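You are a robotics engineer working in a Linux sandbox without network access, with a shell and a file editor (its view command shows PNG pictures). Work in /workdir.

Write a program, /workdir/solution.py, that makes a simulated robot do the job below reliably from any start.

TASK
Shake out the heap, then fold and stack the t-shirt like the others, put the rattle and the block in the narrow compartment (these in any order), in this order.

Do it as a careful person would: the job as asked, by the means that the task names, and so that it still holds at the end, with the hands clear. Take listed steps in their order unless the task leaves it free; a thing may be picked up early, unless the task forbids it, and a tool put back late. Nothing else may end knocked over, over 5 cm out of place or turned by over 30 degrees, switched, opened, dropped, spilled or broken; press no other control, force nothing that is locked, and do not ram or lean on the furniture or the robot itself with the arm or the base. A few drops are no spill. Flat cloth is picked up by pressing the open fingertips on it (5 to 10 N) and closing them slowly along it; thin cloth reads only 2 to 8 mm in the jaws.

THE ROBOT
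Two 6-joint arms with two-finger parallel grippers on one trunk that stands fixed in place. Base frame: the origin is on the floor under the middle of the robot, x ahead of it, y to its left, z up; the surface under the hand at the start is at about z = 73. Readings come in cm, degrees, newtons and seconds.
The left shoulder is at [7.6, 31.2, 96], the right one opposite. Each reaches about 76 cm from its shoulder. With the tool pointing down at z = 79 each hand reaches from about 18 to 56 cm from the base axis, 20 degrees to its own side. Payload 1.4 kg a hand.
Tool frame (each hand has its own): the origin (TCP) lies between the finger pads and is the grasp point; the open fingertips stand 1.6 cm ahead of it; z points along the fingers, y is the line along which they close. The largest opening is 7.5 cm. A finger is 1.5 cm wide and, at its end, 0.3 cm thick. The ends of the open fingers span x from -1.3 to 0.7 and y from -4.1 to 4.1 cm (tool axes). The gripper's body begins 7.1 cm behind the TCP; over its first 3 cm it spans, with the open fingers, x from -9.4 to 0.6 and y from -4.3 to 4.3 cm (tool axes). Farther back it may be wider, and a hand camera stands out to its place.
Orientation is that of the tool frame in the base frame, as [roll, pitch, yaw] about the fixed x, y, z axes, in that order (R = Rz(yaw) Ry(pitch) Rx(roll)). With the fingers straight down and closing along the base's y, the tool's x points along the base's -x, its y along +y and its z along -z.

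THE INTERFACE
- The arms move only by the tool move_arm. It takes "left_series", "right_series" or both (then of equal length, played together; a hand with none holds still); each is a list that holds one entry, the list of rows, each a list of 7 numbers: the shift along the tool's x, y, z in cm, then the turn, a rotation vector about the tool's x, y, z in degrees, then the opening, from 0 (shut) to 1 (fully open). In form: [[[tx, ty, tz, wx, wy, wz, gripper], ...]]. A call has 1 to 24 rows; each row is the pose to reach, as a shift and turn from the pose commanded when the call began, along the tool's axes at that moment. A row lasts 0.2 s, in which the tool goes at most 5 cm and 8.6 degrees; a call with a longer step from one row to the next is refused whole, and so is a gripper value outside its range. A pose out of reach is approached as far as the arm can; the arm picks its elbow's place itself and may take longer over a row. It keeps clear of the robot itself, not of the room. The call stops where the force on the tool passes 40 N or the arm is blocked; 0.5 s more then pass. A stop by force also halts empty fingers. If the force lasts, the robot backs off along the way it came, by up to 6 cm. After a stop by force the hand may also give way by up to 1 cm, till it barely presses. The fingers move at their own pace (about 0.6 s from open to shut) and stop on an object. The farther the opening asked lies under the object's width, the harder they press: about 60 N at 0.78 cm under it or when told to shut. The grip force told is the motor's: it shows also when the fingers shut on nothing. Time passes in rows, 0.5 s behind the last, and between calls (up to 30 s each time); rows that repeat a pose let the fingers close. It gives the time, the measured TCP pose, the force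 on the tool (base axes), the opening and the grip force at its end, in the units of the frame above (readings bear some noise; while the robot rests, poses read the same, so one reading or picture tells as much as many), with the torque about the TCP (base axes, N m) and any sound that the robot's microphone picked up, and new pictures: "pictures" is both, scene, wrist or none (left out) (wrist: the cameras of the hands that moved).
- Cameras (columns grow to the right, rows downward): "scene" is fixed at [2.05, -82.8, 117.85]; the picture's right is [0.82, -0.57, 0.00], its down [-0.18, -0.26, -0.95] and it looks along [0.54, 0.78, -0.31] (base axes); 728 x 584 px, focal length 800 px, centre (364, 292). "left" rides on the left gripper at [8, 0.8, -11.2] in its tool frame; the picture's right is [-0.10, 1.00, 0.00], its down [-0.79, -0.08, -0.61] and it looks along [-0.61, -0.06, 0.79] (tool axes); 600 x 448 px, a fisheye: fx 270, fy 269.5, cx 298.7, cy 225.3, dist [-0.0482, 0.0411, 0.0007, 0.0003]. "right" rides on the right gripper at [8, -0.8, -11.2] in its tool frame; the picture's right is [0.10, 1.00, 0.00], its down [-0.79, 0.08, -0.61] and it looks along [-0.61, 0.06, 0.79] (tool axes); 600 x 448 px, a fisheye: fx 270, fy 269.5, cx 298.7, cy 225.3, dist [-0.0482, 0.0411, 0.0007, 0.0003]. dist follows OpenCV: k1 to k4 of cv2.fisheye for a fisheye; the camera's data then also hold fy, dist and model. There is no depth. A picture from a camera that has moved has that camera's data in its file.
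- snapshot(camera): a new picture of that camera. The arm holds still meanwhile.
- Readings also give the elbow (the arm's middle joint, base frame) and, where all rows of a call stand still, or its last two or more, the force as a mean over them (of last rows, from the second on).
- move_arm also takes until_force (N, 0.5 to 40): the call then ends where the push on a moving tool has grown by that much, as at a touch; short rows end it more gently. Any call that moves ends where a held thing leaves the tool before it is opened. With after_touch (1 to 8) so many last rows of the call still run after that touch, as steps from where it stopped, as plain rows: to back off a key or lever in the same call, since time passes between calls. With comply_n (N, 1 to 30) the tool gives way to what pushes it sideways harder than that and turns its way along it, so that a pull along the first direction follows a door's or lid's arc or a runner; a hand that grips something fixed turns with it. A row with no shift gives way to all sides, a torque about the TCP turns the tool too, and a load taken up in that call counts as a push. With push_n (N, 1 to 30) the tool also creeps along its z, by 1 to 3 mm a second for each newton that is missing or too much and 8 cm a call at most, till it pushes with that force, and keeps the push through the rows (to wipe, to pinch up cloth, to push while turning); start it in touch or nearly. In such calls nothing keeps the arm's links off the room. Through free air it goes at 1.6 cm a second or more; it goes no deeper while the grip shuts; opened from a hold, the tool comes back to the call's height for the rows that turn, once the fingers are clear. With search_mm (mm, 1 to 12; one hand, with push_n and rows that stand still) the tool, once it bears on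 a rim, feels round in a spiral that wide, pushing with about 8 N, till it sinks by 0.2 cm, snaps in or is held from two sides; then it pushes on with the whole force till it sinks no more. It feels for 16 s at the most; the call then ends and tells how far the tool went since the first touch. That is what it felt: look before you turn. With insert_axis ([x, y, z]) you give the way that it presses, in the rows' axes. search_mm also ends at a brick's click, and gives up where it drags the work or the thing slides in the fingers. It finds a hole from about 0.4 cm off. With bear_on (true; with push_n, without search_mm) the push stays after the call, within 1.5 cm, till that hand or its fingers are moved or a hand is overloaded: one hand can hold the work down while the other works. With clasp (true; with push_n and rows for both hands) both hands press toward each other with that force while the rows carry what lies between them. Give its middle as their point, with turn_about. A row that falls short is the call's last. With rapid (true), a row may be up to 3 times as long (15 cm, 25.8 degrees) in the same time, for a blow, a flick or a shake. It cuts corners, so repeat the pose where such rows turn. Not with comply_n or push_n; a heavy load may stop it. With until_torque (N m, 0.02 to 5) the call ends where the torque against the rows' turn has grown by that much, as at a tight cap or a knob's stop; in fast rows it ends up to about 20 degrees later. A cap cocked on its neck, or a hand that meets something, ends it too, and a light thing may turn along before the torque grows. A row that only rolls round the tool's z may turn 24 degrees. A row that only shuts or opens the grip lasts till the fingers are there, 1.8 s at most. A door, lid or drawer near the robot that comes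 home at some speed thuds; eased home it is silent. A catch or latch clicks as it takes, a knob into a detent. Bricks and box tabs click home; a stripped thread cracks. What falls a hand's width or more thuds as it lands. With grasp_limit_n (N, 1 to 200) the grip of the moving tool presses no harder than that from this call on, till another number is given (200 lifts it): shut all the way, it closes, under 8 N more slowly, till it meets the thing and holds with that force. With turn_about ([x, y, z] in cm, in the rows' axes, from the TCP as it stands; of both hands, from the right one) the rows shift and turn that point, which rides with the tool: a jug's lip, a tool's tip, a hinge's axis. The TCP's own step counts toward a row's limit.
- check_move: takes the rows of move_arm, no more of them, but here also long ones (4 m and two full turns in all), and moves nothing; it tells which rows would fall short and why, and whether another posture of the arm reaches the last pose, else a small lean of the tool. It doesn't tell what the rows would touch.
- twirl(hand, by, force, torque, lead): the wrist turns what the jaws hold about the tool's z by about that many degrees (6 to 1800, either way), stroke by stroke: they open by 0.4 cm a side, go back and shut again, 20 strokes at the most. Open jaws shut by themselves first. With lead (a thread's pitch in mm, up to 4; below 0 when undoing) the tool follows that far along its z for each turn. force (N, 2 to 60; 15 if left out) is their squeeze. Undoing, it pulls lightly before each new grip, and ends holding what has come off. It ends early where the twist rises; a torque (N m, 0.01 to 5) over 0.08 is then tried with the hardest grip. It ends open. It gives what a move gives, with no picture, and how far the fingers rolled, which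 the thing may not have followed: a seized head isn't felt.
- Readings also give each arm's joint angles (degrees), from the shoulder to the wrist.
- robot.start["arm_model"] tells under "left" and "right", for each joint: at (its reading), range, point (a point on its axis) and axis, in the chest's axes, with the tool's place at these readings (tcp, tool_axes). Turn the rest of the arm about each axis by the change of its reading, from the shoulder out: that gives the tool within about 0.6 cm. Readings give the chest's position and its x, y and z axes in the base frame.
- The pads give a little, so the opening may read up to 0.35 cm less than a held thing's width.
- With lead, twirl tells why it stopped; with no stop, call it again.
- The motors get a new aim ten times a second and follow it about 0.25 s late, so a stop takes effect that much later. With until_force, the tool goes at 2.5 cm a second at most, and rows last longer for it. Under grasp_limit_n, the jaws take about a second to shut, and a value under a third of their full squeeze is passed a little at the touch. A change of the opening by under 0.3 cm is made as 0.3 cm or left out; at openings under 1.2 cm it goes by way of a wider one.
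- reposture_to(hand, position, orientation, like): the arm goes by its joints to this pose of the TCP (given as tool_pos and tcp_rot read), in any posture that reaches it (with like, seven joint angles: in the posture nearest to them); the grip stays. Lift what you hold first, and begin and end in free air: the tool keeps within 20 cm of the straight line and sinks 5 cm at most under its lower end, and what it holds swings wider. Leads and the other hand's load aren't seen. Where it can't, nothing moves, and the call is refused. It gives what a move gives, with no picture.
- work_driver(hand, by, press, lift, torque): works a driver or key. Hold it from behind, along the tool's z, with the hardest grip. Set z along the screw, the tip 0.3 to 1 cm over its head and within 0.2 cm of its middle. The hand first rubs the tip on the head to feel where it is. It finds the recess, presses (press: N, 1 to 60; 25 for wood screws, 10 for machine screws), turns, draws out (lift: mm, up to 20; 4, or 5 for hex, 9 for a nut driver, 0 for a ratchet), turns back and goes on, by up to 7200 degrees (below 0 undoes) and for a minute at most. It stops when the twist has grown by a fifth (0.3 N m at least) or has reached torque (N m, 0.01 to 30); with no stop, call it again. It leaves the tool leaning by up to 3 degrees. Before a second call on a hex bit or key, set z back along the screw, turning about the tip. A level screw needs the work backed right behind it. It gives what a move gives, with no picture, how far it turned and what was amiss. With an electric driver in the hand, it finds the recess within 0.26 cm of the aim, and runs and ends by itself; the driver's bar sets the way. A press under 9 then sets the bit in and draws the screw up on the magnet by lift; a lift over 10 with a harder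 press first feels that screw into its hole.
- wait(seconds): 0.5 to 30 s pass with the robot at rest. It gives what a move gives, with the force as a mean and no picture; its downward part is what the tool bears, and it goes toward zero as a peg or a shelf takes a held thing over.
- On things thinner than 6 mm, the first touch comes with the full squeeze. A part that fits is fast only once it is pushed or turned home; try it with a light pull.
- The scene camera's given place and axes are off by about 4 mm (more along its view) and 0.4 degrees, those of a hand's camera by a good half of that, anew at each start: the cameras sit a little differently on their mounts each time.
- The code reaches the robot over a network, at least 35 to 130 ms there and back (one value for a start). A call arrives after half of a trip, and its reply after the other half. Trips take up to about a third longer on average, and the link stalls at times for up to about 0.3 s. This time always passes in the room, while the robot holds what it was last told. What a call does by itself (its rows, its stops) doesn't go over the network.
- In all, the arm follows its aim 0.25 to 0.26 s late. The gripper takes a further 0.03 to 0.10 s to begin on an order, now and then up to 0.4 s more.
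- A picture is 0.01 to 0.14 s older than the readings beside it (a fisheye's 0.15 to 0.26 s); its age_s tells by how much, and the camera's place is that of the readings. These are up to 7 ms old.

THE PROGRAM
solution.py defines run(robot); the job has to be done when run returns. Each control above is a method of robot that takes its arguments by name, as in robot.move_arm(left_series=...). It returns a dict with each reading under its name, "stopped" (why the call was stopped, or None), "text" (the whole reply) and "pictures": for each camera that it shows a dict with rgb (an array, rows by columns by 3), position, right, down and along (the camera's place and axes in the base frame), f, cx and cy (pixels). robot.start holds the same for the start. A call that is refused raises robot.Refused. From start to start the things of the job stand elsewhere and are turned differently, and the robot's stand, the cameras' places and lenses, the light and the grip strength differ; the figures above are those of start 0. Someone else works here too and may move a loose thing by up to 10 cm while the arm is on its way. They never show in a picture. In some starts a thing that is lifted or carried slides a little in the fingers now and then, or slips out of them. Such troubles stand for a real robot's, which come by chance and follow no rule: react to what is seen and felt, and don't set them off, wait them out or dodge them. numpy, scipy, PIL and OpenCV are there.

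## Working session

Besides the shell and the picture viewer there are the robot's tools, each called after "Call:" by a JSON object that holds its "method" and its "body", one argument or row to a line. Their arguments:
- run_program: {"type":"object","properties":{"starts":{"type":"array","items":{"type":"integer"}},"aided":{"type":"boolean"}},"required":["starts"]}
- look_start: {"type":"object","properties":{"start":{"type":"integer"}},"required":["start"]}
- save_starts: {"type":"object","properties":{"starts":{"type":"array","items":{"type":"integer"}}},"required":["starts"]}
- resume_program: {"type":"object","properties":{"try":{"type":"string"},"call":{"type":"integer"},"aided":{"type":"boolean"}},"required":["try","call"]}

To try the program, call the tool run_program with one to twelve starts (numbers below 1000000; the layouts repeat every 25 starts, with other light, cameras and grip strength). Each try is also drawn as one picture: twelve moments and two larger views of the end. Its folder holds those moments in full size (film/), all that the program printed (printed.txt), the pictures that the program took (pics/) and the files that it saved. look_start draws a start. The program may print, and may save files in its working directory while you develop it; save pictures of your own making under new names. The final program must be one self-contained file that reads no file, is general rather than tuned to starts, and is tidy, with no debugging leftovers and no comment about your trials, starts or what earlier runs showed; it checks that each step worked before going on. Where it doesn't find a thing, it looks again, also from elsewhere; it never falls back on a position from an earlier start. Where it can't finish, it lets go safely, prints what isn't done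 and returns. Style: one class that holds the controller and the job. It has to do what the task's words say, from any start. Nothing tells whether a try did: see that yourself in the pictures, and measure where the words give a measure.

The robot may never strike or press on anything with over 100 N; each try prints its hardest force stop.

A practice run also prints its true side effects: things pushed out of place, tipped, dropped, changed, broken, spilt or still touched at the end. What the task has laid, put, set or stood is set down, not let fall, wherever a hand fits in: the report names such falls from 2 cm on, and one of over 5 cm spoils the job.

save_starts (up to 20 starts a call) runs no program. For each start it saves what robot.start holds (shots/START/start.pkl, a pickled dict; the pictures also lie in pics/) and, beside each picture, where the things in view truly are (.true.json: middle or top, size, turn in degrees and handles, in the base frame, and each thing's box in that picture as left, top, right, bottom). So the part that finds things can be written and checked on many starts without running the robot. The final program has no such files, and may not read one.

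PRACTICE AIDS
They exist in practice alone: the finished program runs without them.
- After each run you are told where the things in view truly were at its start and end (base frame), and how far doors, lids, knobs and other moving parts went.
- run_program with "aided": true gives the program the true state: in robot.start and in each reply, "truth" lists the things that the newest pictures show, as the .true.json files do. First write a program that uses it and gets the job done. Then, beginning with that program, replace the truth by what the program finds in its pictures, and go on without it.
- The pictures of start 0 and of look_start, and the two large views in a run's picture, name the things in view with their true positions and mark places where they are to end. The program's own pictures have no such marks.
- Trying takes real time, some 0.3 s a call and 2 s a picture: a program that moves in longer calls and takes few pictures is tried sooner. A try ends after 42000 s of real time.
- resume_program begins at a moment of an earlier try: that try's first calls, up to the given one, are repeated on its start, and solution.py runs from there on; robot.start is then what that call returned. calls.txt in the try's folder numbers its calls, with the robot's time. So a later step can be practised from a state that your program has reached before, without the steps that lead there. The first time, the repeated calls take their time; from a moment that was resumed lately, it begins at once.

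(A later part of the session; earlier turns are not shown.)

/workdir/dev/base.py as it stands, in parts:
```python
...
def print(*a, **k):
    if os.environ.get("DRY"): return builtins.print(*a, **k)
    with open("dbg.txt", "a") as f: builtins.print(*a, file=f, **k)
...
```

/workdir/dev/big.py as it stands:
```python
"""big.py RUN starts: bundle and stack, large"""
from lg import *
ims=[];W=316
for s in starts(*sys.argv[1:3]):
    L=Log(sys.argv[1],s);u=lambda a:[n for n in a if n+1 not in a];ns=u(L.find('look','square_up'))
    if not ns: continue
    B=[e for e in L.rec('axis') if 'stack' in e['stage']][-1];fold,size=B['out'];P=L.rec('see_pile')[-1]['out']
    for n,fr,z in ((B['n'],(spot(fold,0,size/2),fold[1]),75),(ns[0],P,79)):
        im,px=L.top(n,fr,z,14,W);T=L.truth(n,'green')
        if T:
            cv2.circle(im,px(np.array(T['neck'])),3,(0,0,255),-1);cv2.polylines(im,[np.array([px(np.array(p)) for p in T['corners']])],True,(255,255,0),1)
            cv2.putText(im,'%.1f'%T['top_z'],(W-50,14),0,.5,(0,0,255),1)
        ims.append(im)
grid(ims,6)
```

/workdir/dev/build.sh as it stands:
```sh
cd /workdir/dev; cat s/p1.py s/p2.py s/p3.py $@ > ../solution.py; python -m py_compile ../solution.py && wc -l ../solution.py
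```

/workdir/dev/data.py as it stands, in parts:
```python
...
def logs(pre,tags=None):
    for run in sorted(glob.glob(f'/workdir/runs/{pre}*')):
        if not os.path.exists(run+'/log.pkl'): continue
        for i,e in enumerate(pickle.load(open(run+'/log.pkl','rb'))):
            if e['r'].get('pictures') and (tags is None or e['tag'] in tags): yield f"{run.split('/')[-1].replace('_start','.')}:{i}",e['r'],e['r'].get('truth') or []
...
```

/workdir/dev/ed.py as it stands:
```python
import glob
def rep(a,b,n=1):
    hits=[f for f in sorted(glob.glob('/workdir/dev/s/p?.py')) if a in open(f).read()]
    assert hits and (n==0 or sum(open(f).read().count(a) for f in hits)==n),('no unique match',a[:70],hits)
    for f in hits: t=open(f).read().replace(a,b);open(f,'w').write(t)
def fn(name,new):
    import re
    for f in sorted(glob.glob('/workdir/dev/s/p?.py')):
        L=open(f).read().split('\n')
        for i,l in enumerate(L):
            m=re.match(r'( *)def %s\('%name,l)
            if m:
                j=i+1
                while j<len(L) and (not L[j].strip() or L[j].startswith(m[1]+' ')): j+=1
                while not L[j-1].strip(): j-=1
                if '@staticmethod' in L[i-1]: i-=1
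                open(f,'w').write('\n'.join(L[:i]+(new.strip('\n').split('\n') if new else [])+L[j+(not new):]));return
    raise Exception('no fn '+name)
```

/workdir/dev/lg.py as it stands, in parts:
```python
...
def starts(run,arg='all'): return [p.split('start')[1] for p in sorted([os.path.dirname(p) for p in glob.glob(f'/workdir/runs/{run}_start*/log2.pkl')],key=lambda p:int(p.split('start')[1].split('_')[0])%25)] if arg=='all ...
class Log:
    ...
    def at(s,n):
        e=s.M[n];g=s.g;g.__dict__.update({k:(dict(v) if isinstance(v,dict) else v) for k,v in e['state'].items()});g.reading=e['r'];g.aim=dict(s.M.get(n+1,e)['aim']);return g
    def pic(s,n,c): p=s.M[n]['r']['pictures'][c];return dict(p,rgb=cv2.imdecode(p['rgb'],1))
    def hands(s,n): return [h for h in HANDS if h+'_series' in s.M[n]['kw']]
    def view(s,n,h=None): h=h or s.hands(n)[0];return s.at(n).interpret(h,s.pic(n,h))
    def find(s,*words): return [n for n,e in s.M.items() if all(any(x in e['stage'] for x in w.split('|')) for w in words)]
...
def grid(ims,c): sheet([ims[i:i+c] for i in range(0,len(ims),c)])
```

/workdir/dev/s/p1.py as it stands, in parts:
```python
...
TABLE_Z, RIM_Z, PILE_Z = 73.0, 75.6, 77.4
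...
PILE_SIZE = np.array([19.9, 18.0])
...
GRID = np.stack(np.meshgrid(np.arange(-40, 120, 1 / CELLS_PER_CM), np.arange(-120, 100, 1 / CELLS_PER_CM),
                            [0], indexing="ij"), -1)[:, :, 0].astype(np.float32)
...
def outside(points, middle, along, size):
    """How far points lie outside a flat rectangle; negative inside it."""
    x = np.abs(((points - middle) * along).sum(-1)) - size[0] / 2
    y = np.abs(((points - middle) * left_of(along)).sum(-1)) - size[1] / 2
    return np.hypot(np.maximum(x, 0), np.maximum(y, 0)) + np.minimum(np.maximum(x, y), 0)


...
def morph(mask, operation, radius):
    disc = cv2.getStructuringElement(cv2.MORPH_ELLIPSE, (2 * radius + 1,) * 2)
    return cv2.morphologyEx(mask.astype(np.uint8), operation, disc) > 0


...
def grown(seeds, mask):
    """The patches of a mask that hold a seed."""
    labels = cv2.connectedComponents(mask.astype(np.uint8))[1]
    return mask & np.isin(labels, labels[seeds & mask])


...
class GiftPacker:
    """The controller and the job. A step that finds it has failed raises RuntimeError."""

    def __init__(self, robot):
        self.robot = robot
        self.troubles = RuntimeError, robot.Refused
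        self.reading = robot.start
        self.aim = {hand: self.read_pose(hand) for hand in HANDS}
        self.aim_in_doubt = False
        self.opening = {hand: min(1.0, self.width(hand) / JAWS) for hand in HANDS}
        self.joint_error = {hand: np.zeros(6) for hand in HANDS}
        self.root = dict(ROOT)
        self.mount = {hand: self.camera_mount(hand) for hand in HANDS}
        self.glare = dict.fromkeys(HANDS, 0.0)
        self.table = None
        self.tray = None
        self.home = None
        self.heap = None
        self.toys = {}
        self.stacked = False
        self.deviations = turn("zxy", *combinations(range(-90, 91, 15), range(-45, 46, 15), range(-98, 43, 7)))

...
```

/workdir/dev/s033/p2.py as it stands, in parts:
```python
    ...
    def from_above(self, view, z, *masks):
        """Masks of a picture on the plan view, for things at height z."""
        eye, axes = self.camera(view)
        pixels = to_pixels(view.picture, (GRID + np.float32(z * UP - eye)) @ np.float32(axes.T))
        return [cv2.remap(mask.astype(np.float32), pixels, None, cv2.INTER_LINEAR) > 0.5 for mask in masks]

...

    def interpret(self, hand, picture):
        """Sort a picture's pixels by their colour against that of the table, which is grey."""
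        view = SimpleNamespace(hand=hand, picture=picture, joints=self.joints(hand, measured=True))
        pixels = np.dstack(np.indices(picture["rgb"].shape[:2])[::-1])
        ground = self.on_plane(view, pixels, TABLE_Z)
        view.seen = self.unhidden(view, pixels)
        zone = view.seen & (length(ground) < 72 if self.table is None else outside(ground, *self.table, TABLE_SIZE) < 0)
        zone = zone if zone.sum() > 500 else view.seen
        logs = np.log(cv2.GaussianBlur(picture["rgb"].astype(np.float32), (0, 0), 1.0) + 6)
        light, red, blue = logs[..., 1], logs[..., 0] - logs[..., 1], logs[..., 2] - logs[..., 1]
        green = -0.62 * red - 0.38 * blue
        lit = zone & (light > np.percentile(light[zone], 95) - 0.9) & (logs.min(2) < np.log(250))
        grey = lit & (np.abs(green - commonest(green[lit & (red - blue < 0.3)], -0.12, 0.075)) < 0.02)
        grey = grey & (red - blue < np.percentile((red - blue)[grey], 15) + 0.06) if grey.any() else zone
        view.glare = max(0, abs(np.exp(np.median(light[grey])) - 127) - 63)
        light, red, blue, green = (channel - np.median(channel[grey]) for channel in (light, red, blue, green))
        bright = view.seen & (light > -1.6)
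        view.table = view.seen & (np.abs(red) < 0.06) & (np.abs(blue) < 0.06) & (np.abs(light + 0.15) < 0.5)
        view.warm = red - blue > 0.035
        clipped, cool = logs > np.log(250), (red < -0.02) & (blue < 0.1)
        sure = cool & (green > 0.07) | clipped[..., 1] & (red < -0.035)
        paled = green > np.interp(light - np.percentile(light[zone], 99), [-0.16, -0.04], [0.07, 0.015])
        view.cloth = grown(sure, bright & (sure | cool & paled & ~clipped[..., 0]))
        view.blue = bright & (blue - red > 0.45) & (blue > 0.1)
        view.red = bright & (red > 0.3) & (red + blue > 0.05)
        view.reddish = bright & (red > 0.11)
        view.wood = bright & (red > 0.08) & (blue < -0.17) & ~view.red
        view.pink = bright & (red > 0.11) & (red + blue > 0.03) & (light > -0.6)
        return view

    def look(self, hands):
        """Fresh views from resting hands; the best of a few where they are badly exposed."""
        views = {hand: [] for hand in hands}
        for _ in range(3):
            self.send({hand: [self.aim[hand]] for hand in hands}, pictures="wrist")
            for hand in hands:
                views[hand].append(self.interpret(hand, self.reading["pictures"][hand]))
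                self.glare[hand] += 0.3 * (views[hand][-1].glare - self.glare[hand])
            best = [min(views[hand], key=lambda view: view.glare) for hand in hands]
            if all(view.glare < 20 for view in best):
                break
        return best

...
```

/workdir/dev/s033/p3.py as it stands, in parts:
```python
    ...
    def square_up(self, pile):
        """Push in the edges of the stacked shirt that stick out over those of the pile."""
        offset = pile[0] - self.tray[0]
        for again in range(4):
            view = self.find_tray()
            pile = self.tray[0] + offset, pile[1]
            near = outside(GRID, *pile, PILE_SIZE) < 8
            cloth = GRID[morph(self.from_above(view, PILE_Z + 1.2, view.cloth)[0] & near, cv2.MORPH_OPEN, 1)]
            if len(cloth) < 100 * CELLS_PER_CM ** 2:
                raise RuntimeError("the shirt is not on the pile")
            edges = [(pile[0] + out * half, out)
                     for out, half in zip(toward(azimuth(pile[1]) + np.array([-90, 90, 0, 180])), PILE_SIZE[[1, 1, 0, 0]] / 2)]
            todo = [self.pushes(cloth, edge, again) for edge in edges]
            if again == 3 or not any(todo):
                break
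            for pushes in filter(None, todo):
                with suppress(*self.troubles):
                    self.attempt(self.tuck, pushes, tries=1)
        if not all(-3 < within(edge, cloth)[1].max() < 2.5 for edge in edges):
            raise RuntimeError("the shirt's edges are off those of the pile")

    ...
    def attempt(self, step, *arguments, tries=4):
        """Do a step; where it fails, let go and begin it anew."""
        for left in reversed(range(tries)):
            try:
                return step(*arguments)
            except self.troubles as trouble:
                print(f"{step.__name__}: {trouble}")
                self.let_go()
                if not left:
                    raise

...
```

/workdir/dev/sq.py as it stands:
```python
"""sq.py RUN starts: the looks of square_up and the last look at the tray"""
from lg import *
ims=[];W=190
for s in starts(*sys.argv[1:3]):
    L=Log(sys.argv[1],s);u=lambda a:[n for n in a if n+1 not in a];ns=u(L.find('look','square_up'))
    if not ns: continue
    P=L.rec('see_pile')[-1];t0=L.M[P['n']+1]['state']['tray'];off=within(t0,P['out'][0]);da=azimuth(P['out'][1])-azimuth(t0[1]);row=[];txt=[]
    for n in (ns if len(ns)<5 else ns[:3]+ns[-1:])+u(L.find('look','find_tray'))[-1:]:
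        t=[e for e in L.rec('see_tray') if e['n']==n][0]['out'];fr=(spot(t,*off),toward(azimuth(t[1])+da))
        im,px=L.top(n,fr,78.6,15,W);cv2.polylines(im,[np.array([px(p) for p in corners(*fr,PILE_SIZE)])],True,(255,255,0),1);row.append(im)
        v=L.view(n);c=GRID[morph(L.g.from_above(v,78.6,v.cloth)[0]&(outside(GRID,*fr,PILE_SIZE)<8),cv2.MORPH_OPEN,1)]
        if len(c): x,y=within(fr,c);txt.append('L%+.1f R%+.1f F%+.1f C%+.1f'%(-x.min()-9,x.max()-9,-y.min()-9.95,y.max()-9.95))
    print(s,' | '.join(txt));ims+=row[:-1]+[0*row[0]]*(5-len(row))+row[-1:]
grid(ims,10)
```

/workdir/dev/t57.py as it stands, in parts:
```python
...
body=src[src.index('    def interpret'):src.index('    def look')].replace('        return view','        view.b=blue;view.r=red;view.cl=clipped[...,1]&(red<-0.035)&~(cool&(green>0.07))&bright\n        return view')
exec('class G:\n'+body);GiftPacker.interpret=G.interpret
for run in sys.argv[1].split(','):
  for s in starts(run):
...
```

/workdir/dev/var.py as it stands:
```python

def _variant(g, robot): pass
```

```bash
cd /workdir/dev; python - <<'E'
from ed import *
rep('''        sure = cool & (green > 0.07) | clipped[..., 1] & (red < -0.035)
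        paled = green > np.interp(light - np.percentile(light[zone], 99), [-0.16, -0.04], [0.07, 0.015])
        view.cloth = grown(sure, bright & (sure | cool & paled & ~clipped[..., 0]))
''','''        washed = clipped[..., 1] & (red < -0.035)
        sure = cool & (green > 0.07) | washed & ~clipped[..., 0]
        paled = green > np.interp(light - np.percentile(light[zone], 99), [-0.16, -0.04], [0.07, 0.015])
        view.cloth = grown(sure, bright & (sure | washed | cool & paled & ~clipped[..., 0]))
''')
rep('''            near = outside(GRID, *pile, PILE_SIZE) < 8
            cloth = GRID[morph(self.from_above(view, PILE_Z + 1.2, view.cloth)[0] & near, cv2.MORPH_OPEN, 1)]
''','''            beyond = outside(GRID, *pile, PILE_SIZE)
            [mask] = self.from_above(view, PILE_Z + 1.2, view.cloth)
            cloth = GRID[grown(beyond < 0, morph(mask & (beyond < 8), cv2.MORPH_OPEN, 1))]
''')
E
cat > t58.py <<'E'
from lg import *
src=open('s033/p2.py').read()
exec('class G:\n'+src[src.index('    def interpret'):src.index('    def look')])
ims=[]
for run in sys.argv[1].split(','):
  for s in starts(run):
    L=Log(run,s);out=[]
    for n in L.find('look','square_up|fold_sides|see_bundle|heap_grips|smooth'):
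        for h in L.hands(n):
            p=L.pic(n,h)
            if (p['rgb'][...,1]>244).sum()<300: continue
            g=L.at(n);a,b=G.interpret(g,h,p),g.interpret(h,p);d=a.cloth&~b.cloth
            if d.sum()>200:
                out.append((n,int(d.sum())));m=p['rgb'].copy();m[b.cloth]=(0,255,0);m[d]=(255,0,255);ims.append((d.sum(),cv2.resize(m,None,fx=.6,fy=.6)))
    if out: print(run,s,out)
ims.sort(key=lambda i:-i[0]);grid([i[1] for i in ims[:10]],5)
E
timeout 570 python t58.py 033,032,031,030
```

```text
033 151 [(129, 4143)]
033 158 [(69, 502), (81, 2002), (94, 1949), (178, 407), (181, 12975)]
```

View /tmp/v.png

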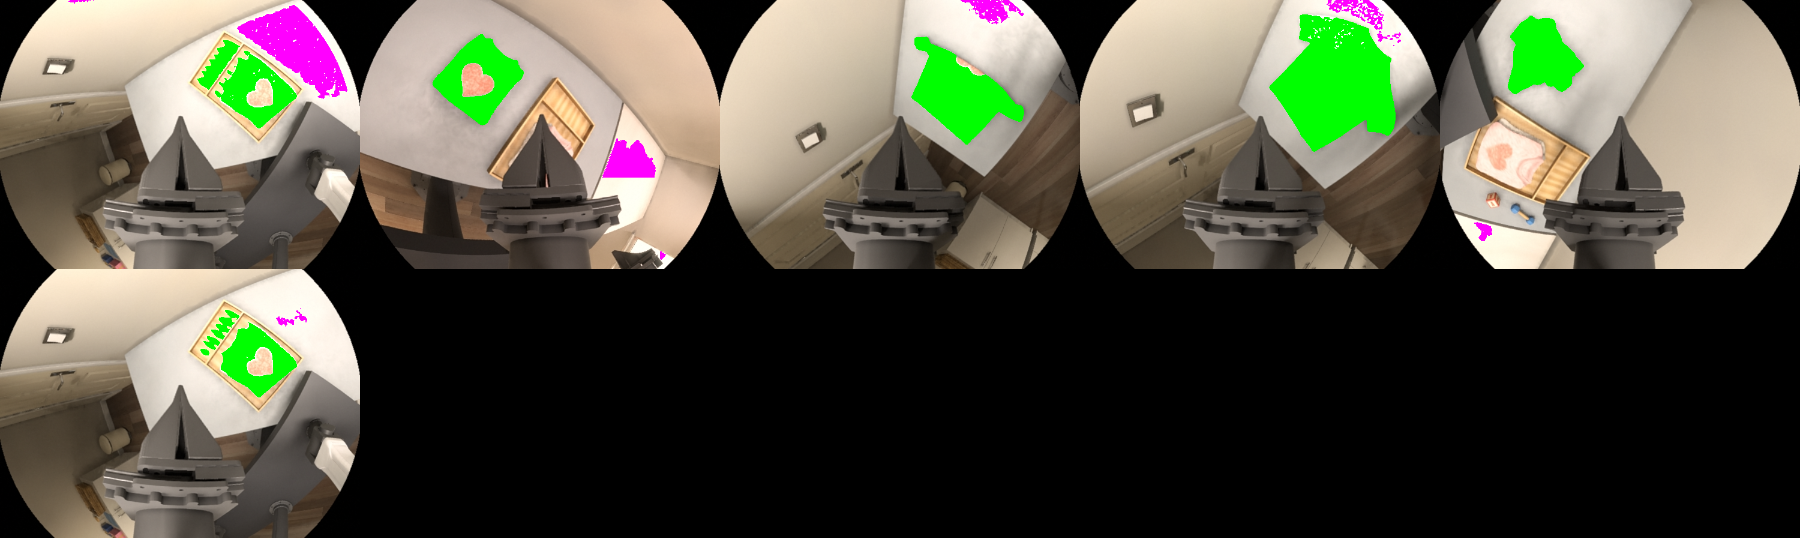

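```bash
cd /workdir/dev; python - <<'E'
from ed import *
rep('''        washed = clipped[..., 1] & (red < -0.035)
        sure = cool & (green > 0.07) | washed & ~clipped[..., 0]
        paled = green > np.interp(light - np.percentile(light[zone], 99), [-0.16, -0.04], [0.07, 0.015])
        view.cloth = grown(sure, bright & (sure | washed | cool & paled & ~clipped[..., 0]))
''','''        likely = cool & (green > 0.07) | clipped[..., 1] & (red < -0.035)
        paled = green > np.interp(light - np.percentile(light[zone], 99), [-0.16, -0.04], [0.07, 0.015])
        view.cloth = grown(likely & ~clipped[..., 0], bright & (likely | cool & paled & ~clipped[..., 0]))
''')
E
timeout 300 python t58.py 033; python - <<'E'
from lg import *
L=Log('033','158');o=''
for n in L.find('look'):
    o+=(' | ' if n-1 not in L.find('look') else ' ')+','.join(f'{h[0]}{L.view(n,h).glare:.0f}' for h in L.hands(n))
print(o)
E
```

```text
033 151 [(129, 4143)]
033 158 [(69, 502), (81, 2002), (94, 1949), (178, 1750), (179, 669), (181, 15103), (186, 1183), (187, 590)]
 | l42,r43 l40,r49 l35,r36 | l54,r46 l46,r45 l47,r46 | l54,r44 l40,r38 l38,r18 | r40 r33 r33 | r27 r9 | l8 | r25 r21 r32 | r7 | r5 | r23 r11 | r20 r6 | r10 | r11 | r19 | r1 | r9 | r33 r33 r33 | r50 r50 r39 | l36,r39 l39,r27 l40,r43 | l40,r35 l40,r22 l27,r53 | l47,r39 l51,r44 l51,r61 | r1 | r32 r30 r30 | r29 r48 r41 | r49 r24 r34 | r33 r46 r40 | r47 r40 r35 | r12 | r43 r34 r50 | r4 | r23 r5 | r0 | r47 r28 r37 | r26 r27 r39 | r27 r24 r24
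```

View /tmp/v.png

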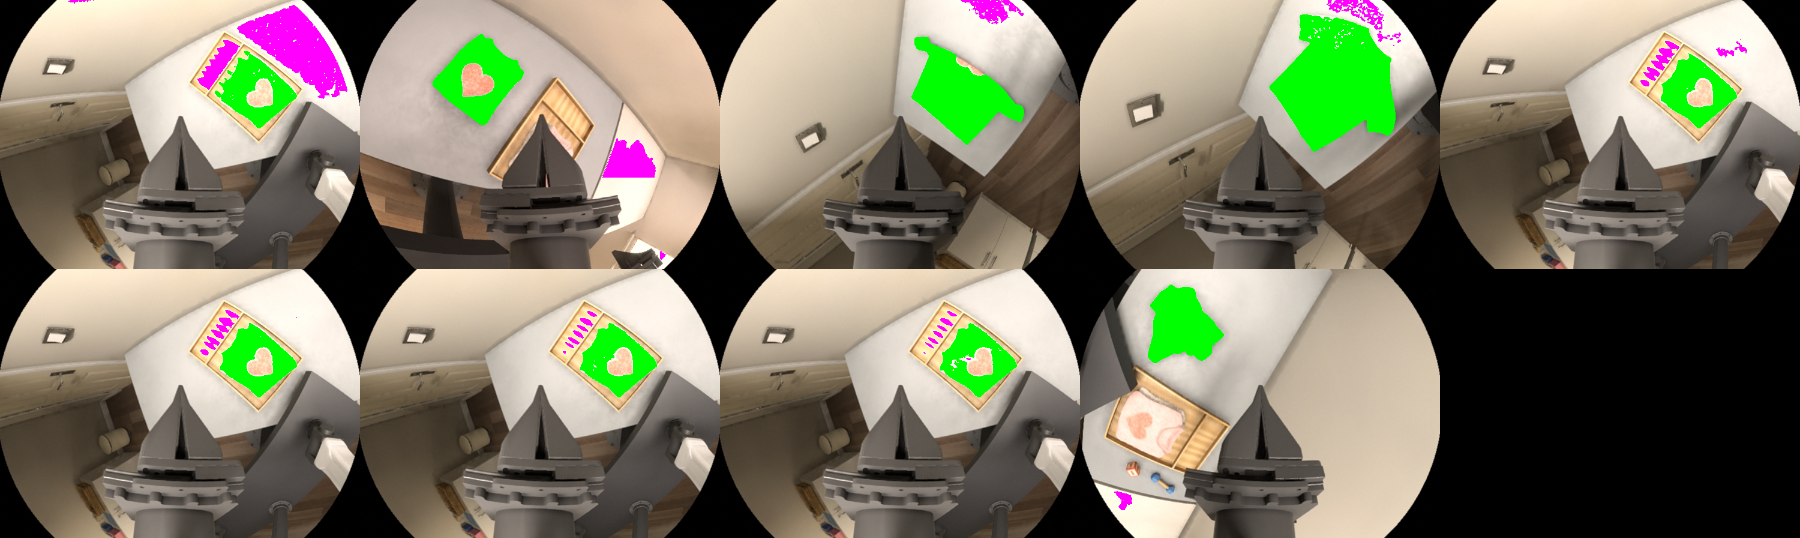

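```bash
cd /workdir/dev; python - <<'E'
from ed import *
rep('''        view.glare = max(0, abs(np.exp(np.median(light[grey])) - 127) - 63)
''','''        view.glare = max(0, abs(np.exp(np.median(light[grey])) - 127) - 63) + 300 * clipped.all(2)[zone].mean()
''')
rep('''        lit = zone & (light > np.percentile(light[zone], 95) - 0.9) & (logs.min(2) < np.log(250))
''','''        clipped = logs > np.log(250)
        lit = zone & (light > np.percentile(light[zone], 95) - 0.9) & ~clipped.all(2)
''')
rep('''        clipped, cool = logs > np.log(250), (red < -0.02) & (blue < 0.1)
''','''        cool = (red < -0.02) & (blue < 0.1)
''')
E
cat > t59.py <<'E'
from lg import *
src=open('s033/p2.py').read()
exec('class G:\n'+src[src.index('    def interpret'):src.index('    def look')])
for run in sys.argv[1].split(','):
  for s in starts(run):
    L=Log(run,s);out=[]
    for n in L.find('look'):
        for h in L.hands(n):
            p=L.pic(n,h)
            if (p['rgb'].min(2)>244).sum()<300: continue
            g=L.at(n);a,b=G.interpret(g,h,p),g.interpret(h,p)
            if b.glare-a.glare>4: out.append(f'{n}{h[0]}:{a.glare:.0f}>{b.glare:.0f}')
    if out: print(run,s,*out)
E
timeout 500 python t59.py 033,032,031
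```

```text
033 158 2l:42>66 2r:43>49 3l:40>56 3r:49>95 6l:54>67 6r:46>68 7r:45>67 8r:46>68 10l:54>74 10r:44>48 14r:40>76 15r:33>52 16r:33>53 25r:32>39 81r:20>32 94r:10>50 132r:33>73 133r:33>60 134r:33>79 145r:50>101 146r:50>106 149r:39>77 150r:27>39 151l:40>57 151r:43>116 155r:53>109 157l:47>57 158l:51>77 158r:44>49 159l:51>102 159r:61>114 178r:48>64 179r:41>45 181r:49>141 186r:46>60 189r:47>62 211r:43>53 213r:50>150 244r:47>107
033 141 6l:25>29 7l:27>31 8l:37>42 10l:34>40 11l:46>58 18l:47>96 19l:33>49 20l:31>43
033 146 98r:34>53
032 129 2r:0>7
032 130 2l:22>27 5l:31>38 8l:30>38 76l:24>42
032 135 209r:36>40
032 143 6r:0>8
031 108 2l:52>92 4l:45>74 7l:51>59 131r:21>28 147l:37>58 148l:46>140 155l:50>111 156l:50>73 204r:45>67
031 133 2l:37>53 95r:25>51
```

```bash
cd /workdir/dev; python - <<'E'
from ed import *
rep('''    """The controller and the job. A step that finds it has failed raises RuntimeError."""
''','''    """The controller and the job.

    A step that finds it has failed raises RuntimeError. Measuring a shape that isn't there raises
    ValueError or IndexError, which count as failures of the step in the same way.
    """
''')
rep("self.troubles = RuntimeError, robot.Refused","self.troubles = RuntimeError, ValueError, IndexError, robot.Refused")
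rep('''print(f"{step.__name__}: {trouble}")''','''print(f"Trouble in {step.__name__.replace('_', ' ')}: {trouble}.")''')
E
bash build.sh wrap.py var.py; timeout 400 python dry2.py "[8,3]" | tail -5; cp -r s s034
```

```text
1661 ../solution.py
8 a 215 T 422+25 toys 4 fold=5/10,g4.7 stack=0/5,g5.4 lay=6:48/0:17 
3 a 180 T 426+25 toys 5 fold=0/0,g7.8 stack=0/0,g7.5 lay=0:34/11:24 
```

Call:
{"method": "run_program", "body": {
  "starts": [160,161,162,163,164,165,166,167,168,170,171,173],
  "aided": true
}}

```text
start 160: the program ran to its end; ended at 469 s after 225 calls; force stops 0; side effects: none; picture: runs/034_start160/film.png
truly, at the start (base frame, cm): green baby t-shirt middle [42.3, -37.8, 75.3], its own corners (two of the hem, then the upper outer ends) [[34.8, -32.6, 73.2], [35.3, -41.8, 74.5], [39.6, -47.9, 74.1], [47.4, -28.3, 73.1]], the middle of its top edge [47.1, -48.0, 74.5], 24% lying open; rattle middle [62.8, -11.0, 74.6], turned -171.0 degrees; narrow compartment top [31.7, -71.7, 73.6], turned -131.0 degrees; block middle [44.6, -7.8, 74.9], turned 160.0 degrees; folded baby t-shirt middle [18.0, -60.4, 76.6], turned -130.0 degrees; folded baby t-shirt middle [18.9, -60.3, 74.6], turned -132.0 degrees; wooden gift tray middle [21.9, -63.3, 74.3], turned -131.0 degrees
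truly, at the end (base frame, cm): green baby t-shirt middle [16.8, -58.5, 79.0], its own corners (two of the hem, then the upper outer ends) [[24.4, -61.5, 78.9], [19.3, -58.9, 78.5], [23.1, -62.9, 78.8], [23.4, -62.1, 78.7]], the middle of its top edge [25.7, -64.8, 77.7], 31% lying open; rattle middle [30.1, -73.4, 75.2], turned 49.0 degrees; narrow compartment top [31.8, -71.3, 73.6], turned -132.0 degrees; block middle [35.6, -66.3, 75.5], turned 48.0 degrees; folded baby t-shirt middle [18.0, -58.7, 76.6], turned -127.0 degrees; folded baby t-shirt middle [19.2, -59.7, 74.6], turned -133.0 degrees; wooden gift tray middle [22.2, -62.7, 74.3], turned -132.0 degrees
truly, parts that move: light switch rocker turns from -7 (shut) to 7 (open) degrees: -7 at the start, -7 to -7 on the way, -7 at the end

start 161: the program ran to its end; ended at 440 s after 225 calls; force stops 0; side effects: none; picture: runs/034_start161/film.png
truly, at the start (base frame, cm): green baby t-shirt middle [39.4, 13.1, 75.3], its own corners (two of the hem, then the upper outer ends) [[31.3, 9.0, 73.2], [39.6, 5.1, 74.5], [47.0, 6.0, 74.1], [33.4, 22.1, 73.1]], the middle of its top edge [50.6, 12.6, 74.5], 24% lying open; rattle middle [31.0, 39.5, 74.6], turned -40.0 degrees; narrow compartment top [58.3, -25.9, 73.6], turned -84.0 degrees; block middle [54.8, 29.7, 74.9], turned 136.0 degrees; folded baby t-shirt middle [40.7, -28.1, 76.6], turned -83.0 degrees; folded baby t-shirt middle [41.2, -27.2, 74.6], turned -86.0 degrees; wooden gift tray middle [45.5, -27.2, 74.3], turned -84.0 degrees
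truly, at the end (base frame, cm): green baby t-shirt middle [38.6, -27.2, 79.0], its own corners (two of the hem, then the upper outer ends) [[43.8, -27.4, 78.5], [45.6, -35.2, 78.7], [44.0, -24.9, 78.9], [40.4, -28.5, 78.1]], the middle of its top edge [48.6, -26.1, 77.8], 29% lying open; rattle middle [57.4, -29.6, 75.2], turned 96.0 degrees; narrow compartment top [58.3, -25.9, 73.6], turned -84.0 degrees; block middle [55.8, -19.7, 75.5], turned 97.0 degrees; folded baby t-shirt middle [40.7, -28.1, 76.6], turned -83.0 degrees
truly, parts that move: light switch rocker turns from -7 (shut) to 7 (open) degrees: -7 at the start, -7 to -7 on the way, -7 at the end

start 162: the program ran to its end; ended at 403 s after 213 calls; force stops 0; side effects: none; picture: runs/034_start162/film.png
truly, at the start (base frame, cm): green baby t-shirt middle [47.9, -0.1, 75.3], its own corners (two of the hem, then the upper outer ends) [[39.1, -2.3, 73.2], [46.2, -8.0, 74.5], [53.7, -8.7, 74.1], [44.1, 10.0, 73.1]], the middle of its top edge [58.7, -3.1, 74.5], 24% lying open; rattle middle [51.4, 37.2, 74.6], turned -173.0 degrees; narrow compartment top [65.9, -32.3, 73.6], turned -84.0 degrees; block middle [38.1, 42.5, 74.9], turned -71.0 degrees; folded baby t-shirt middle [48.3, -34.6, 76.6], turned -83.0 degrees; folded baby t-shirt middle [48.8, -33.7, 74.6], turned -85.0 degrees; wooden gift tray middle [53.1, -33.7, 74.3], turned -84.0 degrees
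truly, at the end (base frame, cm): green baby t-shirt middle [47.0, -34.5, 78.9], its own corners (two of the hem, then the upper outer ends) [[53.7, -33.9, 78.6], [53.4, -38.7, 78.3], [51.9, -29.6, 79.1], [48.4, -37.3, 78.5]], the middle of its top edge [57.4, -33.4, 77.8], 28% lying open; rattle middle [65.1, -36.2, 75.2], turned 97.0 degrees; narrow compartment top [65.2, -31.8, 73.6], turned -83.0 degrees; block middle [64.5, -25.8, 75.5], turned -173.0 degrees
truly, parts that move: light switch rocker turns from -7 (shut) to 7 (open) degrees: -7 at the start, -7 to -7 on the way, -7 at the end

start 163: the program ran to its end; ended at 376 s after 190 calls; force stops 0; side effects: none; picture: runs/034_start163/film.png
truly, at the start (base frame, cm): green baby t-shirt middle [39.8, -33.7, 75.3], its own corners (two of the hem, then the upper outer ends) [[31.2, -31.1, 73.2], [34.4, -39.6, 74.6], [40.4, -44.1, 74.2], [41.7, -23.1, 73.1]], the middle of its top edge [47.6, -41.9, 74.5], 24% lying open; rattle middle [62.1, -0.6, 74.6], turned 71.0 degrees; narrow compartment top [36.0, -59.3, 73.6], turned -130.0 degrees; block middle [46.8, -15.6, 74.9], turned -51.0 degrees; folded baby t-shirt middle [22.3, -48.1, 76.6], turned -129.0 degrees; folded baby t-shirt middle [23.2, -47.9, 74.6], turned -132.0 degrees; wooden gift tray middle [26.2, -51.0, 74.3], turned -130.0 degrees
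truly, at the end (base frame, cm): green baby t-shirt middle [25.0, -49.7, 78.9], its own corners (two of the hem, then the upper outer ends) [[31.0, -52.5, 79.0], [29.3, -55.4, 79.3], [30.2, -49.5, 79.8], [29.2, -55.0, 78.3]], the middle of its top edge [32.0, -55.5, 78.1], 27% lying open; rattle middle [36.9, -63.9, 75.2], turned -130.0 degrees; narrow compartment top [38.7, -61.2, 73.6], turned -130.0 degrees; block middle [42.2, -56.1, 75.5], turned -131.0 degrees; folded baby t-shirt middle [24.9, -50.1, 76.6], turned -129.0 degrees; folded baby t-shirt middle [25.8, -49.9, 74.6], turned -132.0 degrees; wooden gift tray middle [28.8, -52.9, 74.3], turned -130.0 degrees
truly, parts that move: light switch rocker turns from -7 (shut) to 7 (open) degrees: -7 at the start, -7 to -7 on the way, -7 at the end

start 164: the program ran to its end; ended at 431 s after 242 calls; force stops 0; side effects: none; picture: runs/034_start164/film.png
truly, at the start (base frame, cm): green baby t-shirt middle [35.7, -5.0, 75.3], its own corners (two of the hem, then the upper outer ends) [[27.2, -8.3, 73.2], [35.0, -13.1, 74.5], [42.5, -12.9, 74.1], [30.7, 4.5, 73.1]], the middle of its top edge [46.8, -6.8, 74.5], 24% lying open; rattle middle [34.6, 18.8, 74.6], turned -57.0 degrees; narrow compartment top [57.1, -48.5, 73.6], turned -110.0 degrees; block middle [28.6, 33.3, 74.9], turned -99.0 degrees; folded baby t-shirt middle [40.4, -42.6, 76.6], turned -109.0 degrees; folded baby t-shirt middle [40.7, -42.4, 74.6], turned -112.0 degrees; wooden gift tray middle [45.1, -44.0, 74.3], turned -110.0 degrees
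truly, at the end (base frame, cm): green baby t-shirt middle [39.0, -43.1, 79.1], its own corners (two of the hem, then the upper outer ends) [[46.0, -45.6, 79.2], [42.1, -46.7, 78.2], [44.5, -40.8, 79.4], [41.0, -45.6, 78.2]], the middle of its top edge [48.7, -46.8, 77.4], 28% lying open; rattle middle [55.1, -53.5, 75.2], turned 69.0 degrees; narrow compartment top [56.4, -49.2, 73.6], turned -111.0 degrees; block middle [59.1, -43.8, 75.5], turned 99.0 degrees; folded baby t-shirt middle [39.3, -43.1, 76.6], turned -110.0 degrees
truly, parts that move: light switch rocker turns from -7 (shut) to 7 (open) degrees: -7 at the start, -7 to -7 on the way, -7 at the end
Trouble in pack toys: a move was stopped: stopped in row 4 (right hand): the held thing left the tool; the commanded pose is now the measured one.

start 165: the program ran to its end; ended at 462 s after 224 calls; force stops 0; side effects: none; picture: runs/034_start165/film.png
truly, at the start (base frame, cm): green baby t-shirt middle [34.4, -34.4, 75.3], its own corners (two of the hem, then the upper outer ends) [[25.5, -32.8, 73.2], [29.6, -40.9, 74.5], [36.1, -44.7, 74.1], [35.2, -23.7, 73.1]], the middle of its top edge [43.0, -41.7, 74.5], 24% lying open; rattle middle [63.1, -6.2, 74.6], turned -94.0 degrees; narrow compartment top [21.4, -71.4, 73.6], turned -111.0 degrees; block middle [51.4, 4.5, 74.9], turned -53.0 degrees
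truly, at the end (base frame, cm): green baby t-shirt middle [3.5, -66.2, 79.1], its own corners (two of the hem, then the upper outer ends) [[13.7, -60.3, 77.8], [9.2, -69.2, 78.2], [8.2, -63.2, 80.7], [4.7, -62.0, 79.1]], the middle of its top edge [12.6, -67.9, 79.5], 27% lying open; rattle middle [19.9, -74.4, 75.2], turned 69.0 degrees; narrow compartment top [21.3, -72.1, 73.6], turned -111.0 degrees; block middle [22.4, -65.8, 75.5], turned -111.0 degrees; folded baby t-shirt middle [5.3, -66.8, 76.6], turned -107.0 degrees
truly, parts that move: light switch rocker turns from -7 (shut) to 7 (open) degrees: -7 at the start, -7 to -7 on the way, -7 at the end

start 166: the program ran to its end; ended at 397 s after 193 calls; force stops 0; side effects: none; picture: runs/034_start166/film.png
truly, at the start (base frame, cm): green baby t-shirt middle [44.7, -28.9, 75.3], its own corners (two of the hem, then the upper outer ends) [[36.1, -31.8, 73.2], [43.7, -36.9, 74.5], [51.2, -37.1, 74.1], [40.2, -19.2, 73.1]], the middle of its top edge [55.8, -31.1, 74.5], 24% lying open; rattle middle [40.7, -4.9, 74.6], turned -47.0 degrees; narrow compartment top [64.3, -59.4, 73.6], turned -83.0 degrees; block middle [51.2, 15.9, 74.9], turned -176.0 degrees; folded baby t-shirt middle [46.7, -61.9, 76.6], turned -82.0 degrees; folded baby t-shirt middle [47.2, -61.0, 74.6], turned -84.0 degrees
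truly, at the end (base frame, cm): green baby t-shirt middle [45.7, -61.0, 79.3], its own corners (two of the hem, then the upper outer ends) [[53.4, -52.8, 79.1], [51.3, -59.8, 78.2], [50.6, -56.9, 80.2], [42.4, -59.1, 78.2]], the middle of its top edge [54.9, -60.8, 78.3], 25% lying open; rattle middle [64.4, -61.9, 75.2], turned -82.0 degrees; narrow compartment top [64.0, -58.8, 73.6], turned -83.0 degrees; block middle [64.1, -51.9, 75.5], turned 158.0 degrees
truly, parts that move: light switch rocker turns from -7 (shut) to 7 (open) degrees: -7 at the start, -7 to -7 on the way, -7 at the end

start 167: the program ran to its end; ended at 412 s after 219 calls; force stops 0; side effects: none; picture: runs/034_start167/film.png
truly, at the start (base frame, cm): green baby t-shirt middle [48.4, 0.1, 75.3], its own corners (two of the hem, then the upper outer ends) [[39.3, 0.2, 73.2], [44.9, -7.1, 74.5], [51.9, -9.7, 74.1], [47.3, 10.8, 73.1]], the middle of its top edge [58.1, -5.5, 74.5], 24% lying open; rattle middle [36.8, 30.0, 74.6], turned 152.0 degrees; narrow compartment top [66.0, -41.6, 73.6], turned -105.0 degrees; block middle [41.2, 45.6, 74.9], turned 61.0 degrees; folded baby t-shirt middle [48.8, -37.3, 76.6], turned -104.0 degrees
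truly, at the end (base frame, cm): green baby t-shirt middle [48.7, -37.5, 79.0], its own corners (two of the hem, then the upper outer ends) [[56.9, -38.2, 78.8], [55.4, -43.5, 79.1], [53.4, -35.2, 80.4], [47.0, -33.6, 79.3]], the middle of its top edge [57.9, -39.7, 78.3], 27% lying open; rattle middle [65.1, -45.3, 75.2], turned 76.0 degrees; narrow compartment top [65.6, -41.5, 73.6], turned -104.0 degrees; block middle [67.7, -35.2, 75.5], turned 16.0 degrees; folded baby t-shirt middle [48.3, -37.4, 76.6], turned -103.0 degrees; folded baby t-shirt middle [48.7, -37.1, 74.6], turned -106.0 degrees; wooden gift tray middle [53.1, -38.3, 74.3], turned -104.0 degrees
truly, parts that move: light switch rocker turns from -7 (shut) to 7 (open) degrees: -7 at the start, -7 to -7 on the way, -7 at the end; door lever turns from 0 (shut) to 40 (open) degrees: -0 at the start, -0 to -0 on the way, -0 at the end

start 168: the program ran to its end; ended at 395 s after 213 calls; force stops 0; side effects: none; picture: runs/034_start168/film.png
truly, at the start (base frame, cm): green baby t-shirt middle [47.2, 10.0, 75.3], its own corners (two of the hem, then the upper outer ends) [[38.1, 11.0, 73.2], [42.8, 3.2, 74.5], [49.6, -0.1, 74.1], [47.1, 20.8, 73.1]], the middle of its top edge [56.2, 3.4, 74.5], 24% lying open; rattle middle [49.8, 37.0, 74.6], turned 31.0 degrees; narrow compartment top [71.1, -21.1, 73.6], turned -93.0 degrees; block middle [31.7, 39.4, 74.9], turned 151.0 degrees; folded baby t-shirt middle [53.3, -20.6, 76.6], turned -92.0 degrees; folded baby t-shirt middle [53.9, -20.1, 74.6], turned -94.0 degrees; wooden gift tray middle [58.2, -20.5, 74.3], turned -93.0 degrees
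truly, at the end (base frame, cm): green baby t-shirt middle [51.5, -20.8, 79.0], its own corners (two of the hem, then the upper outer ends) [[59.8, -20.4, 78.6], [59.7, -24.2, 78.9], [53.9, -14.8, 79.3], [55.5, -24.9, 78.8]], the middle of its top edge [60.6, -21.9, 78.3], 24% lying open; rattle middle [69.9, -24.2, 75.2], turned -90.0 degrees; narrow compartment top [70.2, -20.8, 73.6], turned -90.0 degrees; block middle [69.9, -13.8, 75.5], turned 0.0 degrees; folded baby t-shirt middle [52.4, -21.1, 76.6], turned -89.0 degrees; folded baby t-shirt middle [53.0, -20.6, 74.6], turned -91.0 degrees; wooden gift tray middle [57.3, -20.7, 74.3], turned -90.0 degrees
truly, parts that move: light switch rocker turns from -7 (shut) to 7 (open) degrees: -7 at the start, -7 to -7 on the way, -7 at the end

start 170: the program ran to its end; ended at 519 s after 258 calls; force stops 0; side effects: none; picture: runs/034_start170/film.png
truly, at the start (base frame, cm): green baby t-shirt middle [42.9, -33.2, 75.3], its own corners (two of the hem, then the upper outer ends) [[35.5, -27.9, 73.2], [35.9, -37.0, 74.5], [40.1, -43.2, 74.1], [48.1, -23.8, 73.1]], the middle of its top edge [47.6, -43.4, 74.5], 24% lying open; rattle middle [58.5, -16.2, 74.6], turned -109.0 degrees; narrow compartment top [22.1, -68.9, 73.6], turned -159.0 degrees; block middle [53.2, 7.6, 74.9], turned 27.0 degrees; folded baby t-shirt middle [15.4, -52.5, 76.6], turned -158.0 degrees; folded baby t-shirt middle [15.8, -52.5, 74.6], turned -160.0 degrees; wooden gift tray middle [17.5, -56.9, 74.3], turned -159.0 degrees
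truly, at the end (base frame, cm): green baby t-shirt middle [13.8, -53.9, 79.1], its own corners (two of the hem, then the upper outer ends) [[22.5, -57.1, 78.7], [13.8, -57.6, 79.6], [16.6, -59.4, 78.5], [16.6, -55.9, 78.2]], the middle of its top edge [16.7, -64.8, 77.8], 31% lying open; rattle middle [18.6, -73.3, 75.2], turned 22.0 degrees; narrow compartment top [21.9, -71.7, 73.6], turned -158.0 degrees; block middle [27.5, -68.8, 75.5], turned -70.0 degrees; folded baby t-shirt middle [15.3, -55.1, 76.6], turned -155.0 degrees; folded baby t-shirt middle [15.3, -55.5, 74.6], turned -159.0 degrees; wooden gift tray middle [17.1, -59.8, 74.3], turned -158.0 degrees
truly, parts that move: light switch rocker turns from -7 (shut) to 7 (open) degrees: -7 at the start, -7 to -7 on the way, -7 at the end
Trouble in pack toys: a move was stopped: stopped in row 9 (right hand): the held thing left the tool; the commanded pose is now the measured one.

start 171: the program ran to its end; ended at 395 s after 223 calls; force stops 0; side effects: none; picture: runs/034_start171/film.png
truly, at the start (base frame, cm): green baby t-shirt middle [34.6, -14.1, 75.3], its own corners (two of the hem, then the upper outer ends) [[25.5, -13.2, 73.2], [30.3, -21.0, 74.5], [37.1, -24.2, 74.1], [34.4, -3.4, 73.1]], the middle of its top edge [43.7, -20.6, 74.5], 24% lying open; rattle middle [48.5, 19.7, 74.6], turned -20.0 degrees; narrow compartment top [50.2, -55.7, 73.6], turned -101.0 degrees; block middle [58.2, 29.9, 74.9], turned 85.0 degrees; folded baby t-shirt middle [32.7, -52.8, 76.6], turned -100.0 degrees; folded baby t-shirt middle [33.2, -52.4, 74.6], turned -102.0 degrees; wooden gift tray middle [37.5, -53.3, 74.3], turned -101.0 degrees; light switch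 rocker middle [68.6, 32.0, 114.3], turned to -7.0 degrees (shut -7.0, open 7.0)
truly, at the end (base frame, cm): green baby t-shirt middle [32.4, -51.4, 79.0], its own corners (two of the hem, then the upper outer ends) [[38.1, -52.9, 78.9], [37.0, -57.4, 78.2], [39.3, -48.7, 79.8], [33.4, -52.5, 78.1]], the middle of its top edge [42.6, -53.4, 77.7], 27% lying open; rattle middle [49.0, -58.9, 75.2], turned 78.0 degrees; narrow compartment top [50.3, -55.2, 73.6], turned -102.0 degrees; block middle [51.4, -49.0, 75.5], turned 3.0 degrees
truly, parts that move: light switch rocker turns from -7 (shut) to 7 (open) degrees: -7 at the start, -7 to -7 on the way, -7 at the end; door lever turns from 0 (shut) to 40 (open) degrees: -0 at the start, -0 to -0 on the way, -0 at the end

start 173: the program ran to its end; ended at 378 s after 205 calls; force stops 0; side effects: none; picture: runs/034_start173/film.png
truly, at the start (base frame, cm): green baby t-shirt middle [47.5, 10.5, 75.3], its own corners (two of the hem, then the upper outer ends) [[39.7, 5.8, 73.2], [48.2, 2.5, 74.5], [55.6, 3.9, 74.1], [41.0, 19.1, 73.1]], the middle of its top edge [58.8, 10.7, 74.5], 24% lying open; rattle middle [48.3, 32.0, 74.6], turned 156.0 degrees; narrow compartment top [65.2, -33.3, 73.6], turned -106.0 degrees; block middle [33.2, 46.7, 74.9], turned -21.0 degrees; folded baby t-shirt middle [48.1, -28.8, 76.6], turned -105.0 degrees; folded baby t-shirt middle [48.5, -28.5, 74.6], turned -107.0 degrees; wooden gift tray middle [52.9, -29.8, 74.3], turned -106.0 degrees
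truly, at the end (base frame, cm): green baby t-shirt middle [46.8, -27.8, 79.1], its own corners (two of the hem, then the upper outer ends) [[54.4, -29.9, 78.4], [50.0, -28.8, 78.1], [51.7, -25.4, 80.0], [49.9, -31.1, 79.2]], the middle of its top edge [56.8, -30.7, 77.8], 29% lying open; rattle middle [63.7, -36.5, 75.2], turned -105.0 degrees; narrow compartment top [64.8, -32.5, 73.6], turned -105.0 degrees; block middle [66.1, -25.6, 75.5], turned 135.0 degrees; folded baby t-shirt middle [47.5, -28.4, 76.6], turned -103.0 degrees; folded baby t-shirt middle [47.9, -28.0, 74.6], turned -106.0 degrees; wooden gift tray middle [52.3, -29.2, 74.3], turned -105.0 degrees
truly, parts that move: light switch rocker turns from -7 (shut) to 7 (open) degrees: -7 at the start, -7 to -7 on the way, -7 at the end
```

```bash
cd /workdir/dev; python sq.py 034 all; python big.py 034 all
```

```text
160 L+1.2 R+1.5 F+0.2 C+1.0 | L+1.4 R+0.7 F+0.7 C+1.1 | L+0.2 R+1.9 F+1.3 C+0.4 | L+1.6 R+0.4 F+1.7 C+0.3 | L+1.8 R+0.6 F+1.4 C+0.1
161 L+1.4 R+0.8 F+0.2 C-1.0 | L+0.9 R+0.8 F+0.4 C-1.1 | L+0.9 R+0.8 F+0.4 C-1.0
162 L-0.4 R+0.4 F-0.2 C+0.6 | L-0.3 R+0.3 F-0.4 C+0.4
163 L+0.9 R-0.4 F-0.6 C-0.4 | L+0.9 R-0.4 F-0.7 C-0.4
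164 L+0.1 R-0.0 F-0.4 C+1.3 | L+0.1 R-0.1 F-0.0 C+0.6 | L+0.1 R-0.1 F+0.3 C+0.7
165 L+1.3 R-0.3 F+1.3 C-1.9 | L+2.1 R-0.6 F-0.6 C-0.3 | L+0.8 R+0.3 F-0.2 C-0.4 | L+1.0 R+0.6 F+0.2 C-0.3
166 L-0.3 R-0.2 F-0.8 C+0.3 | L-0.7 R+0.0 F-1.2 C+0.6
167 L+0.0 R+0.1 F-1.4 C+1.4 | L+0.1 R+0.1 F-1.4 C+0.8 | L+0.3 R-0.1 F-1.6 C+1.1
168 L-0.6 R-1.0 F-0.0 C-0.5 | L-0.6 R-0.9 F-0.3 C-0.3
170 L-0.5 R+2.4 F+0.6 C+0.6 | L-0.4 R+1.6 F+0.9 C+0.6 | L+0.1 R+0.9 F+1.0 C+0.5 | L+0.4 R+1.2 F+2.1 C+0.8
171 L+0.0 R-0.3 F-0.2 C+1.0 | L+0.0 R-0.3 F-0.2 C+0.6
173 L+0.7 R-0.2 F+0.1 C+0.8 | L+0.5 R-0.3 F+0.0 C+1.2
```

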